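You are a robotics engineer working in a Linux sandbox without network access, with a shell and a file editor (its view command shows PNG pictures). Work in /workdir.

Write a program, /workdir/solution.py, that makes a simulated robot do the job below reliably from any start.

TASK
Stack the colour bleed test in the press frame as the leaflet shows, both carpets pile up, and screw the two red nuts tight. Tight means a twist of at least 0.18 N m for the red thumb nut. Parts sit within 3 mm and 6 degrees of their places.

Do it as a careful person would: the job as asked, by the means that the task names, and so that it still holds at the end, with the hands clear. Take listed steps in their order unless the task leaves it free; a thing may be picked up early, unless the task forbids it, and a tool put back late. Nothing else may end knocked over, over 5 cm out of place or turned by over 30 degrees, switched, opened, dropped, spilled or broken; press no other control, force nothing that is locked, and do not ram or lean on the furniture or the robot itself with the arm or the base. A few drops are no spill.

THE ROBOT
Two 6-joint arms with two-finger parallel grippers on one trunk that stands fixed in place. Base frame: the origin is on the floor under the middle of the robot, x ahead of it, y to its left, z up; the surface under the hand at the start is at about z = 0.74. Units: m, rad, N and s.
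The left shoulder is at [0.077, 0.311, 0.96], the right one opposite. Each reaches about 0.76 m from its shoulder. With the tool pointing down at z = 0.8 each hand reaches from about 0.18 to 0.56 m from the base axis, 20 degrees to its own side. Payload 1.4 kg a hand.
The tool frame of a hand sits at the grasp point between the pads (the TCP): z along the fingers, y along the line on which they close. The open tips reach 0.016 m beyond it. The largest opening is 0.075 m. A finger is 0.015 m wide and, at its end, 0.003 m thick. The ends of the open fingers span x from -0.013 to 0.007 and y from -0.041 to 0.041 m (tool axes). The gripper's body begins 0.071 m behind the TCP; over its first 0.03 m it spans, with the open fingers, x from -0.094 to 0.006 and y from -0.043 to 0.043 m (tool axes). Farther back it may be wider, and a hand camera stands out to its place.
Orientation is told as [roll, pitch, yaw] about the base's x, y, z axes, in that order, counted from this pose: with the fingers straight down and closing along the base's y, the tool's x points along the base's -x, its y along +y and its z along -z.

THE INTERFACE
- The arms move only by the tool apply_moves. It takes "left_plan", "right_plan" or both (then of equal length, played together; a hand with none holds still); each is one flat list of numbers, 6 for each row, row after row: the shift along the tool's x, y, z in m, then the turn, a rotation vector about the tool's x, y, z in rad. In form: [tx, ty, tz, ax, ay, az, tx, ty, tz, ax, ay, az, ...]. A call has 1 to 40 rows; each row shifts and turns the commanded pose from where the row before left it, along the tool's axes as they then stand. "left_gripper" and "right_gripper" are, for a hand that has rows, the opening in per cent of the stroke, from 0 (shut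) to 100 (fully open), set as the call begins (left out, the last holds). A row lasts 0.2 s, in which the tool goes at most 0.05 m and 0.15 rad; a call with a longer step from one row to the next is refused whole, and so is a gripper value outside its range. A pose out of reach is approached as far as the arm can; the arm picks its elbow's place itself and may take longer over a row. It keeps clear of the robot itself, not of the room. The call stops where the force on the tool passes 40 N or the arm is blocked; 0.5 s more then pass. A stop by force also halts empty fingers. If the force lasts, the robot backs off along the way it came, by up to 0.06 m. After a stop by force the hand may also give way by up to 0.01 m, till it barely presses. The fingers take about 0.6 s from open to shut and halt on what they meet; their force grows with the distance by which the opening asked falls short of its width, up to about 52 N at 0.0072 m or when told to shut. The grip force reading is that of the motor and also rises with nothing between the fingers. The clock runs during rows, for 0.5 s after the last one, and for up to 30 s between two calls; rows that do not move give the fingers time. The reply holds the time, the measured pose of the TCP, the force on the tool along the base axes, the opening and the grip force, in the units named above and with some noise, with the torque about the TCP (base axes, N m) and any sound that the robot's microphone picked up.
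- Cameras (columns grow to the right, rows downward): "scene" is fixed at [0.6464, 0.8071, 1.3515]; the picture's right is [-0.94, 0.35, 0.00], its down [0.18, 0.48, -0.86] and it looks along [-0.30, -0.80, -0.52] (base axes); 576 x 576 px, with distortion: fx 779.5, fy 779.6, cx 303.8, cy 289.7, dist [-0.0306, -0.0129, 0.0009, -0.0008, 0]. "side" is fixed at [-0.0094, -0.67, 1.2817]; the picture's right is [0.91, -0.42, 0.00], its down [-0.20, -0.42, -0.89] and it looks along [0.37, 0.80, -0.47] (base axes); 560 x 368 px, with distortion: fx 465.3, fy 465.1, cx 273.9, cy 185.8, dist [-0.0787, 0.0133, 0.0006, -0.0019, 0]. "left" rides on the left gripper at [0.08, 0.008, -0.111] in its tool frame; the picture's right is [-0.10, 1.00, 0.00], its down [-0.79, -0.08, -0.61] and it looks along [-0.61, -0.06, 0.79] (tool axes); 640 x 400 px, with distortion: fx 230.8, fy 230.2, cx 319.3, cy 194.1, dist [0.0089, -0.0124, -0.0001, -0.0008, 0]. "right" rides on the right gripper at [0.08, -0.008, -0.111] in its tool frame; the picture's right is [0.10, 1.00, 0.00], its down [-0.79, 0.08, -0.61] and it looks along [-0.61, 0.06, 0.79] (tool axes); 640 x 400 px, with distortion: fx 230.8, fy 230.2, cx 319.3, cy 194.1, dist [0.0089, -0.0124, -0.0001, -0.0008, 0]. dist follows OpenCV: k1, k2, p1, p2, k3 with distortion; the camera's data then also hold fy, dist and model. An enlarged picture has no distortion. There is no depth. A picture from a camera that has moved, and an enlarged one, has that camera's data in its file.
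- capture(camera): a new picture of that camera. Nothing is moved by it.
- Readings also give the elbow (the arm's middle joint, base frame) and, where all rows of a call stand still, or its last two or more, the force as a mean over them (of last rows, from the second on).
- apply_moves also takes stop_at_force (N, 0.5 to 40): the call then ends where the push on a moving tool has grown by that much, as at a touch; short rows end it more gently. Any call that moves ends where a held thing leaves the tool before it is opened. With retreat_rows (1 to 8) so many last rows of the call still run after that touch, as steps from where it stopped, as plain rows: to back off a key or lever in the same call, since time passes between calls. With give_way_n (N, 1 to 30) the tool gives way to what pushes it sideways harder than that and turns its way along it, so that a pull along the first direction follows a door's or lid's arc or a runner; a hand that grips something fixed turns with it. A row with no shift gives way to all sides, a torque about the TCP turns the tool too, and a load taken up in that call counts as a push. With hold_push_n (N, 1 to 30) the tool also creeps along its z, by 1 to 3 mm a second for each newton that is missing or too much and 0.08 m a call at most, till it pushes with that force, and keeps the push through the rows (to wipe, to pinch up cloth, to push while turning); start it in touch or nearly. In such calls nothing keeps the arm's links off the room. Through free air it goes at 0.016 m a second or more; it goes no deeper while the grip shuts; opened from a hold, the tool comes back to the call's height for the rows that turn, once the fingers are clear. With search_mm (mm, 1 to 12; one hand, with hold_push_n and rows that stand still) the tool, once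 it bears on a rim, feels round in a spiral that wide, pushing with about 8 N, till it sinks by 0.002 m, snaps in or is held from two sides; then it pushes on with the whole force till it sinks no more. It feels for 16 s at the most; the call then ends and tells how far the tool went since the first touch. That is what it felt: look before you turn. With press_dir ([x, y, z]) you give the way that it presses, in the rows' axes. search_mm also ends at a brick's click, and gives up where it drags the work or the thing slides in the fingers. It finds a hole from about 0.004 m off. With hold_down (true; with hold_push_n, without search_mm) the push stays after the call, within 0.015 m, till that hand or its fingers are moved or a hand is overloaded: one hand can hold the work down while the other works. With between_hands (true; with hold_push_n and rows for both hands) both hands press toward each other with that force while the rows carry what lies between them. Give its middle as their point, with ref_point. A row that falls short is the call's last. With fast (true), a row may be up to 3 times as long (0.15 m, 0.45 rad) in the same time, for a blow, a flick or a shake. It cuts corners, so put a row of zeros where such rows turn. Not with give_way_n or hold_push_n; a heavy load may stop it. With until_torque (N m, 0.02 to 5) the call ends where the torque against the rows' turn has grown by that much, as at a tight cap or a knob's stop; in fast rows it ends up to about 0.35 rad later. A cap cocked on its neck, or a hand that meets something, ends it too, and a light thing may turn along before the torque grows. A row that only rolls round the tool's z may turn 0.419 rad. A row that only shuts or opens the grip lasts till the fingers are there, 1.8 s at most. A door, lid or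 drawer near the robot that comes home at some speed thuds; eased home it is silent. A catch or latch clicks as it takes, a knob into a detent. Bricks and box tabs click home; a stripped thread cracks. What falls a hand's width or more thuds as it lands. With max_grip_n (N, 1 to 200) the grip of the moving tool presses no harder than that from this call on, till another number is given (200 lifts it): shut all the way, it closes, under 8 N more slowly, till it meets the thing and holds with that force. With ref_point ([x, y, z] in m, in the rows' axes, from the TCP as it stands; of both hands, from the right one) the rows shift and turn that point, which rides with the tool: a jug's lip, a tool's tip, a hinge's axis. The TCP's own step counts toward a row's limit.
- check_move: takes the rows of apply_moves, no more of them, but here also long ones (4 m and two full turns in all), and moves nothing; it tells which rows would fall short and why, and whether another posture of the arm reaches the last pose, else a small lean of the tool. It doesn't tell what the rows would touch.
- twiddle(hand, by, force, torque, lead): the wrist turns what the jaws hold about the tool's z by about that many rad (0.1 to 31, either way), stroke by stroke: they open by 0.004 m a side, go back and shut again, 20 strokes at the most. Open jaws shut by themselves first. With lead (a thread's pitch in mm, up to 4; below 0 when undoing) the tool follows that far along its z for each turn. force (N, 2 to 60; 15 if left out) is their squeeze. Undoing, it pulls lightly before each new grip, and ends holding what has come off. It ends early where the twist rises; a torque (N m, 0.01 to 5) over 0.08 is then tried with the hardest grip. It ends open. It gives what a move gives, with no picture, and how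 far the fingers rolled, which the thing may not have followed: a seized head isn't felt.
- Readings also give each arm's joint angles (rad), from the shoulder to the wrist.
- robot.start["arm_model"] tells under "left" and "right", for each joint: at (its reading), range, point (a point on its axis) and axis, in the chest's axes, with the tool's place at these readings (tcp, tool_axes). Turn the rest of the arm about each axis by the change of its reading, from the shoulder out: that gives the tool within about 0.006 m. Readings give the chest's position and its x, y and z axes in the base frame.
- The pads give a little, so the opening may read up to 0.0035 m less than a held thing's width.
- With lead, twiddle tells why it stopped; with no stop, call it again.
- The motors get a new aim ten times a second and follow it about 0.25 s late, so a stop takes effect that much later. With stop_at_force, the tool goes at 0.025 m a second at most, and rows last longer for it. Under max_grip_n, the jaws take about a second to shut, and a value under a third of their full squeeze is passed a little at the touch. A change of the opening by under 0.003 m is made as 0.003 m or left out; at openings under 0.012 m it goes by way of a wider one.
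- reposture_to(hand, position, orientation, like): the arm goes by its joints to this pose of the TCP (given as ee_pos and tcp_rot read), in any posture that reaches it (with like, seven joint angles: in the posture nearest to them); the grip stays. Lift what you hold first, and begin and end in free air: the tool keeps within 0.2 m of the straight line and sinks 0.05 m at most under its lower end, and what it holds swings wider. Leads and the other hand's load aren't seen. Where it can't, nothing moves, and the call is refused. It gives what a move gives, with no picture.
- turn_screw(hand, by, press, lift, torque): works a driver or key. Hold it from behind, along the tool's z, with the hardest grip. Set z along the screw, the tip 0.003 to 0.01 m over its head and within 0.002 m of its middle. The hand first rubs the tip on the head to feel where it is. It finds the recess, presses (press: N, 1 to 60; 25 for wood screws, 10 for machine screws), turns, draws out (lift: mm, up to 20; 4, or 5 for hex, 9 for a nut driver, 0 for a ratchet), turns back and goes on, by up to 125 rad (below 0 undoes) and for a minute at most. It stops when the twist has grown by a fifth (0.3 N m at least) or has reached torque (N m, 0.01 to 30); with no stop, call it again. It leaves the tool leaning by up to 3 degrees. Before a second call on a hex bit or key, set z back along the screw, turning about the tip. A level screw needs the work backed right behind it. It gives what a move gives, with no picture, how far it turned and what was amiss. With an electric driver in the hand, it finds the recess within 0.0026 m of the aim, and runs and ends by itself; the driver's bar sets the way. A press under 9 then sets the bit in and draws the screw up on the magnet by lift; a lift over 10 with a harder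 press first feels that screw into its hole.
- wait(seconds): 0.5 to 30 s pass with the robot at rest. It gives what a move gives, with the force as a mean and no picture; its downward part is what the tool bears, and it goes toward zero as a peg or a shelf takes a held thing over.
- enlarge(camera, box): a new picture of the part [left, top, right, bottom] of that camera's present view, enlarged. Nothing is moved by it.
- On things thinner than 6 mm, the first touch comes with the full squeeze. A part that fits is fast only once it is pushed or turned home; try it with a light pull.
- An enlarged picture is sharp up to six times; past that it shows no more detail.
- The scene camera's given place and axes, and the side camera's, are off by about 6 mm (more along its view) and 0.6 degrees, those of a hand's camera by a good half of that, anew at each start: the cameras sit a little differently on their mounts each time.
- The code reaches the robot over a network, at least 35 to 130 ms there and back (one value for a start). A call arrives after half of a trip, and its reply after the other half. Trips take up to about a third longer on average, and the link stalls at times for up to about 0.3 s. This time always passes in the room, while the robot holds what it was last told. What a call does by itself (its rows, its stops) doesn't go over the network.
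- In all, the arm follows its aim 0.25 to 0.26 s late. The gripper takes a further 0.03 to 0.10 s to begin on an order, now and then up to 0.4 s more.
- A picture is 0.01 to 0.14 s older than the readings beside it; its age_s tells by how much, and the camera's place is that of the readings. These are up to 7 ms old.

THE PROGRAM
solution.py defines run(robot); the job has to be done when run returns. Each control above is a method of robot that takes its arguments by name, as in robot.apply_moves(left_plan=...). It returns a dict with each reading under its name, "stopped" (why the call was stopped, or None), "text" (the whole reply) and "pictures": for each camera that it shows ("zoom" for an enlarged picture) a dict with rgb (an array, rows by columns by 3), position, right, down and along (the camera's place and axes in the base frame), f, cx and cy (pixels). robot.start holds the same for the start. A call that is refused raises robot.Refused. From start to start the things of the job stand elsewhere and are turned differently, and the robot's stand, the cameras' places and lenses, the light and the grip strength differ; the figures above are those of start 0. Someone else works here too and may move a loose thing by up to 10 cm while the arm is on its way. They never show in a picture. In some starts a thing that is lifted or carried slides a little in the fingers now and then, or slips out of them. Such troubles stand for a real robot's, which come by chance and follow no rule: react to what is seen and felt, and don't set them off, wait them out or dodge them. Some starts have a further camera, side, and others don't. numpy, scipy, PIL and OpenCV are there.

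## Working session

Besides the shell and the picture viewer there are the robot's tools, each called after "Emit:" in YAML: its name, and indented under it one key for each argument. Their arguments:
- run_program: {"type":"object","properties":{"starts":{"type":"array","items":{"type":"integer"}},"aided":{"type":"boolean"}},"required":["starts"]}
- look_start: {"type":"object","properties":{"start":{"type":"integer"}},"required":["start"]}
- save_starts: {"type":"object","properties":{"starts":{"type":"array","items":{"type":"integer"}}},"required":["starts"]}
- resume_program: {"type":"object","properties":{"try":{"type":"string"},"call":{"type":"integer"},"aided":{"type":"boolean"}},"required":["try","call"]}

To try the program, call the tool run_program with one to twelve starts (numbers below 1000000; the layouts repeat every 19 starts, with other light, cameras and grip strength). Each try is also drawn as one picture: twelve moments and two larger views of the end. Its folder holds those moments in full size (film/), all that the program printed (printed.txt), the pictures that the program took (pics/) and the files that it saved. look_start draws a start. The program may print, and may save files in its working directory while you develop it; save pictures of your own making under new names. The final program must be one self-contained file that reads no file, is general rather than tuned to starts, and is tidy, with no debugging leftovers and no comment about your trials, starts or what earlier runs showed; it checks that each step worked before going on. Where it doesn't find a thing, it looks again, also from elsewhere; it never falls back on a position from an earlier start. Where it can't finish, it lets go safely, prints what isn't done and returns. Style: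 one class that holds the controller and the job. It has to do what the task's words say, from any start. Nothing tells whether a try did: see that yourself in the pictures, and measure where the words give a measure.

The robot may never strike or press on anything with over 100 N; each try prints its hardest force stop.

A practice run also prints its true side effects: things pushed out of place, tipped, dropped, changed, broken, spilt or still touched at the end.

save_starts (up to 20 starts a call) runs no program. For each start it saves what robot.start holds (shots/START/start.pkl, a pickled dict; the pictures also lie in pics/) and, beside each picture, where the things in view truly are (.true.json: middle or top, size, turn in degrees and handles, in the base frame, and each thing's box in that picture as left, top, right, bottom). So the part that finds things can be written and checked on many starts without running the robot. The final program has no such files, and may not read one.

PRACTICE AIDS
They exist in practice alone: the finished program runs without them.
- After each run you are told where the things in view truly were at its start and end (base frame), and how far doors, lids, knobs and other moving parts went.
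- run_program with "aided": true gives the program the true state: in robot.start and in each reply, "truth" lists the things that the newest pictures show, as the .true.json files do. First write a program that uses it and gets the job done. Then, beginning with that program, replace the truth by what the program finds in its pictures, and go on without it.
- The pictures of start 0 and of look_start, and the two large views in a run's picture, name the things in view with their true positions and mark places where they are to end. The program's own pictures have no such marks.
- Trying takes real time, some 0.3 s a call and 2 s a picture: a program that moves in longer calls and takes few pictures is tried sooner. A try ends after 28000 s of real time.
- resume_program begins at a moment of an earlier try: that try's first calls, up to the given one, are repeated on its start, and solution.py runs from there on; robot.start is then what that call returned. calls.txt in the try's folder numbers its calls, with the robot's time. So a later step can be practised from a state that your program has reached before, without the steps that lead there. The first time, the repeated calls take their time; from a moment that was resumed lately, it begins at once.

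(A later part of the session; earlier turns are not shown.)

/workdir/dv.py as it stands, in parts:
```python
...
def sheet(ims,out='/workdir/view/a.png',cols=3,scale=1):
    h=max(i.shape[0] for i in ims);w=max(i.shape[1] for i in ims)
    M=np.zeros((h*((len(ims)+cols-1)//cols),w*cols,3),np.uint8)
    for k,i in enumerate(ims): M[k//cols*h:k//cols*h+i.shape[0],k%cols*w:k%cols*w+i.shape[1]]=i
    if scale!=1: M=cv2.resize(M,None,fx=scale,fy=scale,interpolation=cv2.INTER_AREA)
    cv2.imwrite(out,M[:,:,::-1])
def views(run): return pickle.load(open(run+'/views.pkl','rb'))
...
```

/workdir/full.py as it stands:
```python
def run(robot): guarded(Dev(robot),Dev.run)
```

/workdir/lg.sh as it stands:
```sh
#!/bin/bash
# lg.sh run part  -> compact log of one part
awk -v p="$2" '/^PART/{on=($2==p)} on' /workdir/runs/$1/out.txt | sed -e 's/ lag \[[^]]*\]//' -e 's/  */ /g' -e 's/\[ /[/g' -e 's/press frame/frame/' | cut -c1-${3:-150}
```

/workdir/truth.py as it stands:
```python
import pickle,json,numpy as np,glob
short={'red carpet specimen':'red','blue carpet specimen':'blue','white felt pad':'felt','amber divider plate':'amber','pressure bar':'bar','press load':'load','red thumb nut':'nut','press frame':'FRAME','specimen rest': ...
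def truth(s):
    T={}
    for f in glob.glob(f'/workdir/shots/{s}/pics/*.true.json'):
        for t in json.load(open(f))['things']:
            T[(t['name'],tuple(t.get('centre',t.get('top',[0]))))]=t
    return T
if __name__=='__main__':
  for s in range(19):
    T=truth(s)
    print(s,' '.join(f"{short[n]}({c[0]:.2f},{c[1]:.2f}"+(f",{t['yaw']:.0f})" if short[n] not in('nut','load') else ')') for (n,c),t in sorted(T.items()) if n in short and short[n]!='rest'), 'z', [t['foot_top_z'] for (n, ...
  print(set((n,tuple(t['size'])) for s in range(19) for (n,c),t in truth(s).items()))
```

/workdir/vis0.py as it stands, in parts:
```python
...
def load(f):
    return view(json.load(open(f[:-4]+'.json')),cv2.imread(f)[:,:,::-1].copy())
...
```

View /workdir/view/a.png

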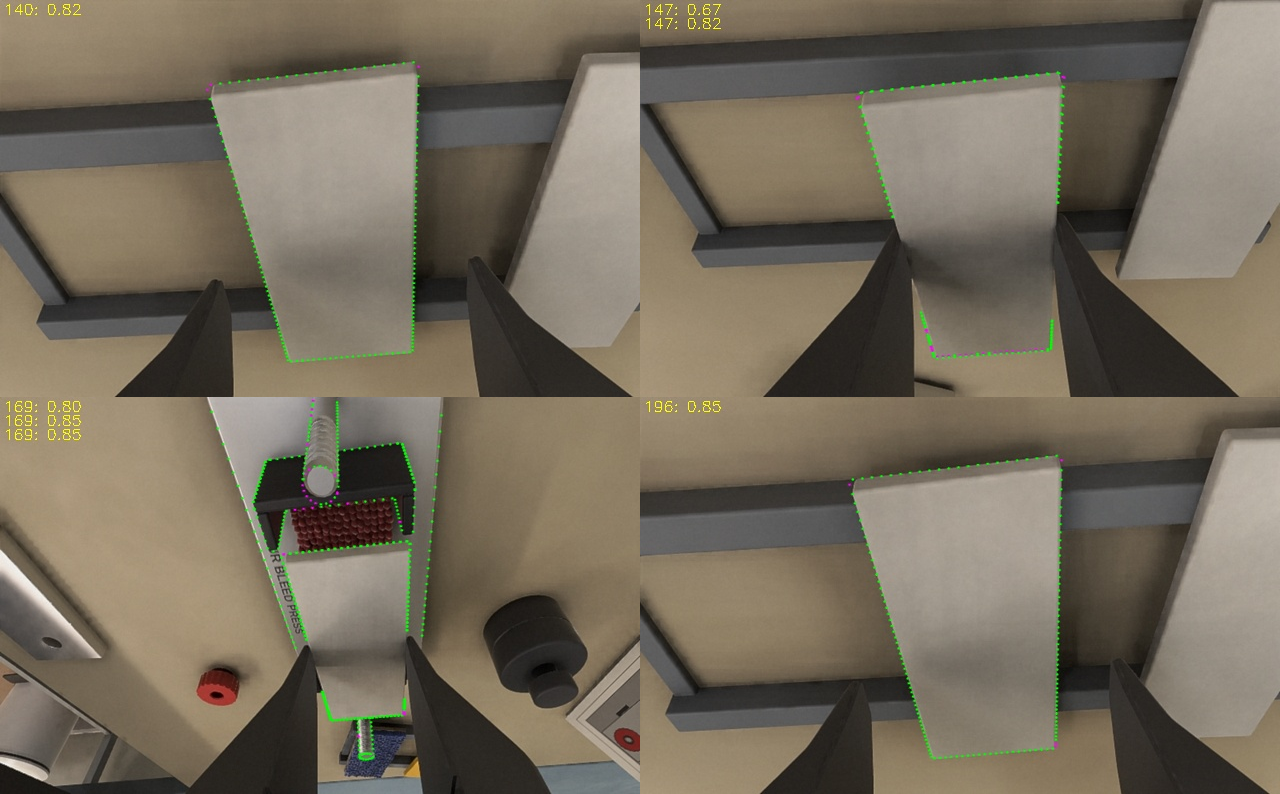

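```bash
cd /workdir && ./lg.sh 023_start4 5 | head -24; echo; ./lg.sh 023_start12 5 200| head -18; echo;  ./lg.sh 023_start15 5 | grep -v "fit" | head -42
```

```text
PART 5 pressure bar 275 381.2
 PICK right cost 1.8 yaw -20 tilt -19 shift [0.0056 -0.0032 0.0291]
 fit 279 pressure bar 0.89 158 [-0.3 0.4 0.3 -0. -0. -27.7]
 step 280 err [2.9 0.3 0.4 3. -3.6 3.7] F [0.7, -0.5, 0.2]
 fit 282 pressure bar 0.88 145 [0.5 0.4 -0. -0. -0. -0.5]
 step 283 err [-0.3 0.4 1.2 4.4 -4.4 2.6] F [-0.5, -0.2, 0.9]
 step 284 err [-0.6 0.4 -0.7 0.3 -1.8 -3. ] F [-0.2, 0.1, 1.4]
 step 285 err [-0.7 0.1 0.7 0.3 -1.8 -3.4] F [-0.2, -0.3, 1.1]
 squeeze 286 0.0092 37.5
 fit 289 pressure bar 0.88 101 [0.5 -0.5 -0.9 -0.4 0.1 0.1]
 fit 289 pressure bar 0.89 100 [0.7 -0.3 -1.3 -5.4 -12.9 -1.5]
 TRUTH lifted pressure bar true [-173. 53. 38.] -82.0 0 mine-true [-0.7 0. -2. ] yaw -81.4 tilt 1.3
 fit 292 frame 0.51 184 [0.2 -0. -0.6 -2.8 7. -2.3]
 REGROUP 292 Trouble('the frame is not seen in its place')
 fit 297 frame 0.50 185 [-0.7 1. -1.2 -2.7 6.9 0.2]
 REGROUP 297 Trouble('the frame is not seen in its place')
 !! 300 apply_moves None ["right hand out of reach, approached as far as the arm can: row 9 (row 9: the arm would meet the robot's body; short by 0.00
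 REGROUP 300 Trouble('the right hand was stopped on its way')
 !! 303 apply_moves None ["right hand out of reach, approached as far as the arm can: row 3 (row 3: the arm would meet the robot's body; short by 0.01
 REGROUP 303 Trouble('the right hand was stopped on its way')
 !! 306 apply_moves None ["right hand out of reach, approached as far as the arm can: row 3 (row 3: the arm would meet the robot's body; short by 0.01
 REGROUP 306 Trouble('the right hand was stopped on its way')
 !! 309 apply_moves None ["right hand out of reach, approached as far as the arm can: row 3 (row 3: the arm would meet the robot's body; short by 0.01
 REGROUP 309 Trouble('the right hand was stopped on its way')

PART 5 pressure bar 299 387.8
 PICK left cost 2.3 yaw 1 tilt -19 shift [0.0062 0.0017 0.0291]
 fit 302 pressure bar 0.88 29 [-0.1 -2.3 1. 0. -0. -23.9]
 step 303 err [0.1 -0.2 1.5 -1. 2.7 9.1] F [-0.6, 0.4, 0.1]
 fit 305 pressure bar 0.90 13 [-0.2 -0.1 -0.1 -0. 0. 0.6]
 step 306 err [1. -1.5 0.5 -5. -0.4 7.9] F [-1.2, 1.6, 1.5]
 step 307 err [-0.6 -1.2 0.8 -1.6 -0.9 -3.7] F [0.4, 0.0, -0.8]
 step 308 err [-1.4 0.8 -1.1 3.1 4.7 -4.6] F [-0.8, 1.7, 0.8]
 squeeze 309 0.0093 35.0
 fit 312 pressure bar 0.86 17 [1. -0.2 0.4 -2.4 0. -11.6]
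 fit 312 pressure bar 0.89 18 [2.1 -0.2 -0.2 -0.4 5.3 -1.6]
 TRUTH lifted pressure bar true [-182. 16. 41.] 74.0 0 mine-true [-0.7 -1.9 -0.3] yaw -106.1 tilt 0.5
 fit 315 frame 0.21 110 [-8.7 2.5 4.6 7.5 -0.6 -0.4]
 REGROUP 315 Trouble('the frame is not seen in its place')
 fit 323 frame 0.18 109 [-8.6 2.1 5.9 5. -2.4 -5.9]
 REGROUP 323 Trouble('the frame is not seen in its place')
 !! 326 apply_moves None ["left hand out of reach, approached as far as the arm can: row 10 (row 10: the arm would meet the robot's body; short by 0.008 m and 0.017 rad)", 'stops so far: 1']
 REGROUP 326 Trouble('the left hand was stopped on its way')

PART 5 pressure bar 278 376.0
 PICK right cost 1.1 yaw 6 tilt 24 shift [-0.0059 0. 0.0305]
 step 284 err [3.1 0.4 3.8 4.8 1.9 1.8] F [0.7, 0.0, 0.3]
 step 287 err [-0.3 -0.3 2.4 1.1 -0.4 0.4] F [0.4, 1.0, 0.2]
 step 288 err [-0.4 -0.1 -0.5 1.3 0.2 0.6] F [0.0, -0.7, 1.3]
 step 289 err [-0.5 0.4 -0.4 1. 0.1 3. ] F [-0.4, -0.6, 1.1]
 squeeze 290 0.0093 36.3
 TRUTH lifted pressure bar true [-193. 113. 38.] -83.0 1 mine-true [-0.5 -2. 2.6] yaw -83.4 tilt 1.1
 TRUTH pressure bar true [-3. 3. 124.] -90.0 1 mine-true [-1. -0.3 -1.2] yaw -90.1 tilt 0.5
 step 297 err [0.3 1. 1.4 -5.8 -0.8 -3.4] F [-1.8, -1.1, -0.7]
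 step 298 err [0.1 -0.6 -4.4 0.5 6.2 3.8] F [8.8, 5.4, -2.1]
 TRUTH pressure bar true [0. -2. 105.] -90.0 1 mine-true [-0.4 0.4 -0.8] yaw -89.8 tilt 0.6
 step 302 err [0.1 -1.6 -2.3 -1. 10.1 1.4] F [1.5, 1.7, -3.4]
 step 303 err [0.2 -1.7 -1.2 5.1 2.8 -3.4] F [3.5, 2.6, -0.8]
 step 304 err [0.6 -2.2 1.6 1.8 2.3 -3.8] F [-1.6, -0.8, -2.3]
 step 305 err [2.8 -0.2 5.4 8. -8.2 -2.5] F [-0.8, -0.9, -1.3]
 WIGGLE 306 0.003 [-0.4 0.8 -0.1 -2.4 -5.9 1.4]
 WIGGLE 307 0.005 [-0.4 0.4 0.6 -1.7 1.2 5.3]
 REGROUP 307 Trouble('the pressure bar does not go down into its place')
 TRUTH pressure bar true [-2. -1. 120.] -90.0 1 mine-true [-0.5 0.4 -1. ] yaw -89.8 tilt 1.0
 step 313 err [-0.9 1.7 4.7 -5.1 5.8 3.6] F [-6.3, -4.9, -3.3]
 step 314 err [-1. 0.8 -3.2 1.3 7.2 2. ] F [9.3, 6.1, -1.8]
 TRUTH pressure bar true [0. -2. 107.] -90.0 1 mine-true [-0.7 0.6 -1.4] yaw -90.1 tilt 0.5
 step 318 err [0.1 -1.4 -0.9 3.4 6.4 -1.6] F [-6.5, -4.6, -2.9]
 step 319 err [0.9 -2.3 -1.5 2.1 -2.5 -4.5] F [3.3, 1.7, -0.6]
 step 320 err [0. -1. 0.9 2. -2.5 -2.5] F [3.2, 1.2, -1.1]
 step 321 err [0.2 -0.1 5.6 2.3 -3. 0.7] F [-0.2, 0.2, -1.0]
 WIGGLE 322 0.003 [1.1 1.3 -0.2 5.8 -7.4 1.8]
 WIGGLE 323 0.005 [0.8 0.4 0.9 0.1 -2.2 -1.5]
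 REGROUP 323 Trouble('the pressure bar does not go down into its place')
 step 327 err [-0.9 -0.4 1. 1.8 5.5 3.3] F [-1.9, -3.6, -0.8]
 step 328 err [-0.4 -1. -1.3 -6.6 4.6 -2.9] F [0.1, -0.1, -1.4]
 step 329 err [0.2 0.4 1. 1.8 -0.9 -0.4] F [-0.9, -0.4, -1.6]
 step 330 err [0.2 0.3 2.8 1.5 -1.1 1.3] F [-0.6, -0.8, -0.8]
 before release [-190. 116.8 -52.5 4.2 -2.3 112.5]
 squeeze 332 0.0244 0.1
 PICK right cost 1.1 yaw 5 tilt 25 shift [-0.0059 0. 0.0305]
 step 337 err [3. 1.3 6. 10.5 -7.9 -4.7] F [-0.9, -1.1, 1.1]
 step 340 err [1.2 -0.7 3.4 0.2 -1.4 -1.5] F [2.6, 2.7, 0.2]
 step 341 err [1.2 -0.4 -0.8 -4.1 1. 1.1] F [-0.4, -0.9, 1.0]
 step 342 err [0.5 -0.2 0.5 -3.4 1. -1. ] F [0.3, -0.9, 1.3]
 squeeze 343 0.0093 36.8
```

```bash
cd /workdir && python - <<'E'
from dv import *
V=views('runs/023_start15'); n15=[d['n'] for d in V if 298<=d['n']<=302]
ims=[cv2.imread(f'runs/023_start{s}/v{n:04d}.jpg')[:,:,::-1] for s,n in((4,292),(12,305),(12,315),(15,n15[-1]))]
sheet(ims,cols=2)
E
grep -n '!!' runs/023_start12/out.txt | head -3 | cut -c1-250; python - <<'E'
import pickle
for d in pickle.load(open('/workdir/runs/023_start12/views.pkl','rb')):
    if 295<d['n']<324: print(d['n'],[(t['centre'],t['yaw']) for t in d['truth'] if t['name'] in('press frame','pressure bar')])
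E
```

```text
45:  !! 120 apply_moves stopped in row 29 (left hand): the arm was blocked (forearm on something outside); the commanded pose is now the measured one ['the left forearm leant on something, up to 16 N', 'stops so far: 1', 'stopped in row 29 (left hand
246:  !! 326 apply_moves None ["left hand out of reach, approached as far as the arm can: row 10 (row 10: the arm would meet the robot's body; short by 0.008 m and 0.017 rad)", 'stops so far: 1']
248:  !! 329 apply_moves None ["left hand out of reach, approached as far as the arm can: row 2 (row 2: the arm would meet the robot's body; short by 0.006 m and 0.0 rad)", 'stops so far: 1']
299 [([0.202, -0.009, 0.754], 74.0), ([0.385, -0.025, 0.783], -90.0)]
302 [([0.202, -0.009, 0.754], 74.0), ([0.385, -0.025, 0.783], -90.0)]
305 [([0.202, -0.009, 0.754], 74.0), ([0.385, -0.025, 0.783], -90.0)]
312 [([0.203, -0.009, 0.781], 74.0), ([0.385, -0.025, 0.783], -90.0)]
315 [([0.38, -0.024, 0.859], -31.0), ([0.41, -0.024, 0.783], -107.0)]
323 [([0.381, -0.025, 0.86], -31.0), ([0.41, -0.024, 0.783], -107.0)]
```

View /workdir/view/a.png

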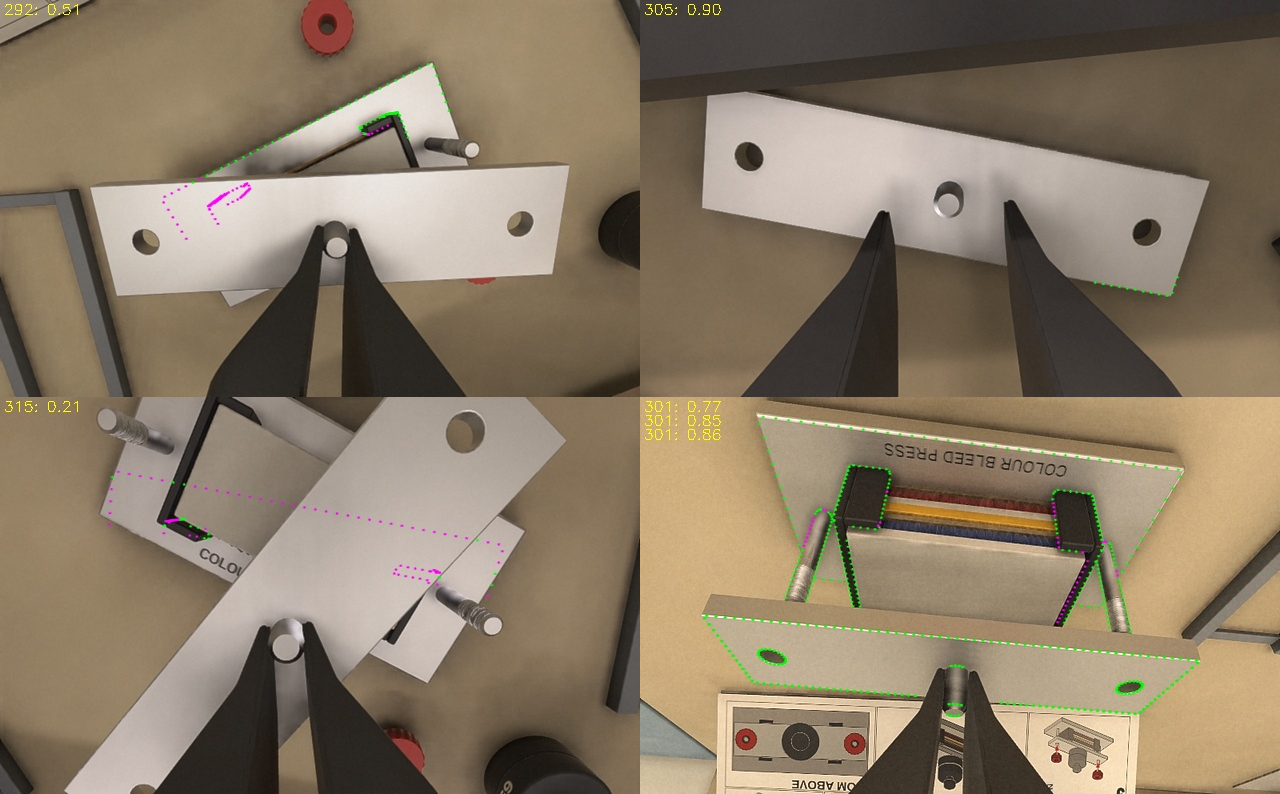

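```bash
cd /workdir; ls; wc -l core.py job_*.py devbase.py full.py
```

```text
cal1.pkl
core.py
devbase.py
dv.py
e10.py
e11.py
e12.py
e4.py
e5.py
e6.py
e7.py
e8.py
e9.py
full.py
job_a.py
job_b.py
job_c.py
job_d.py
kin.py
lg.sh
lib.py
mk.sh
montage.py
old
pics
runs
shots
solution.py
start0
t10.py
t11.py
t12.py
t13.py
t14.py
t15.py
t16.py
t17.py
t18.py
t19.py
t20.py
t21.py
t8.py
t9.py
truth.py
view
vis0.py
vs.py
  513 core.py
  308 job_a.py
   70 job_b.py
  155 job_c.py
  151 job_d.py
   93 devbase.py
    1 full.py
 1291 total
```

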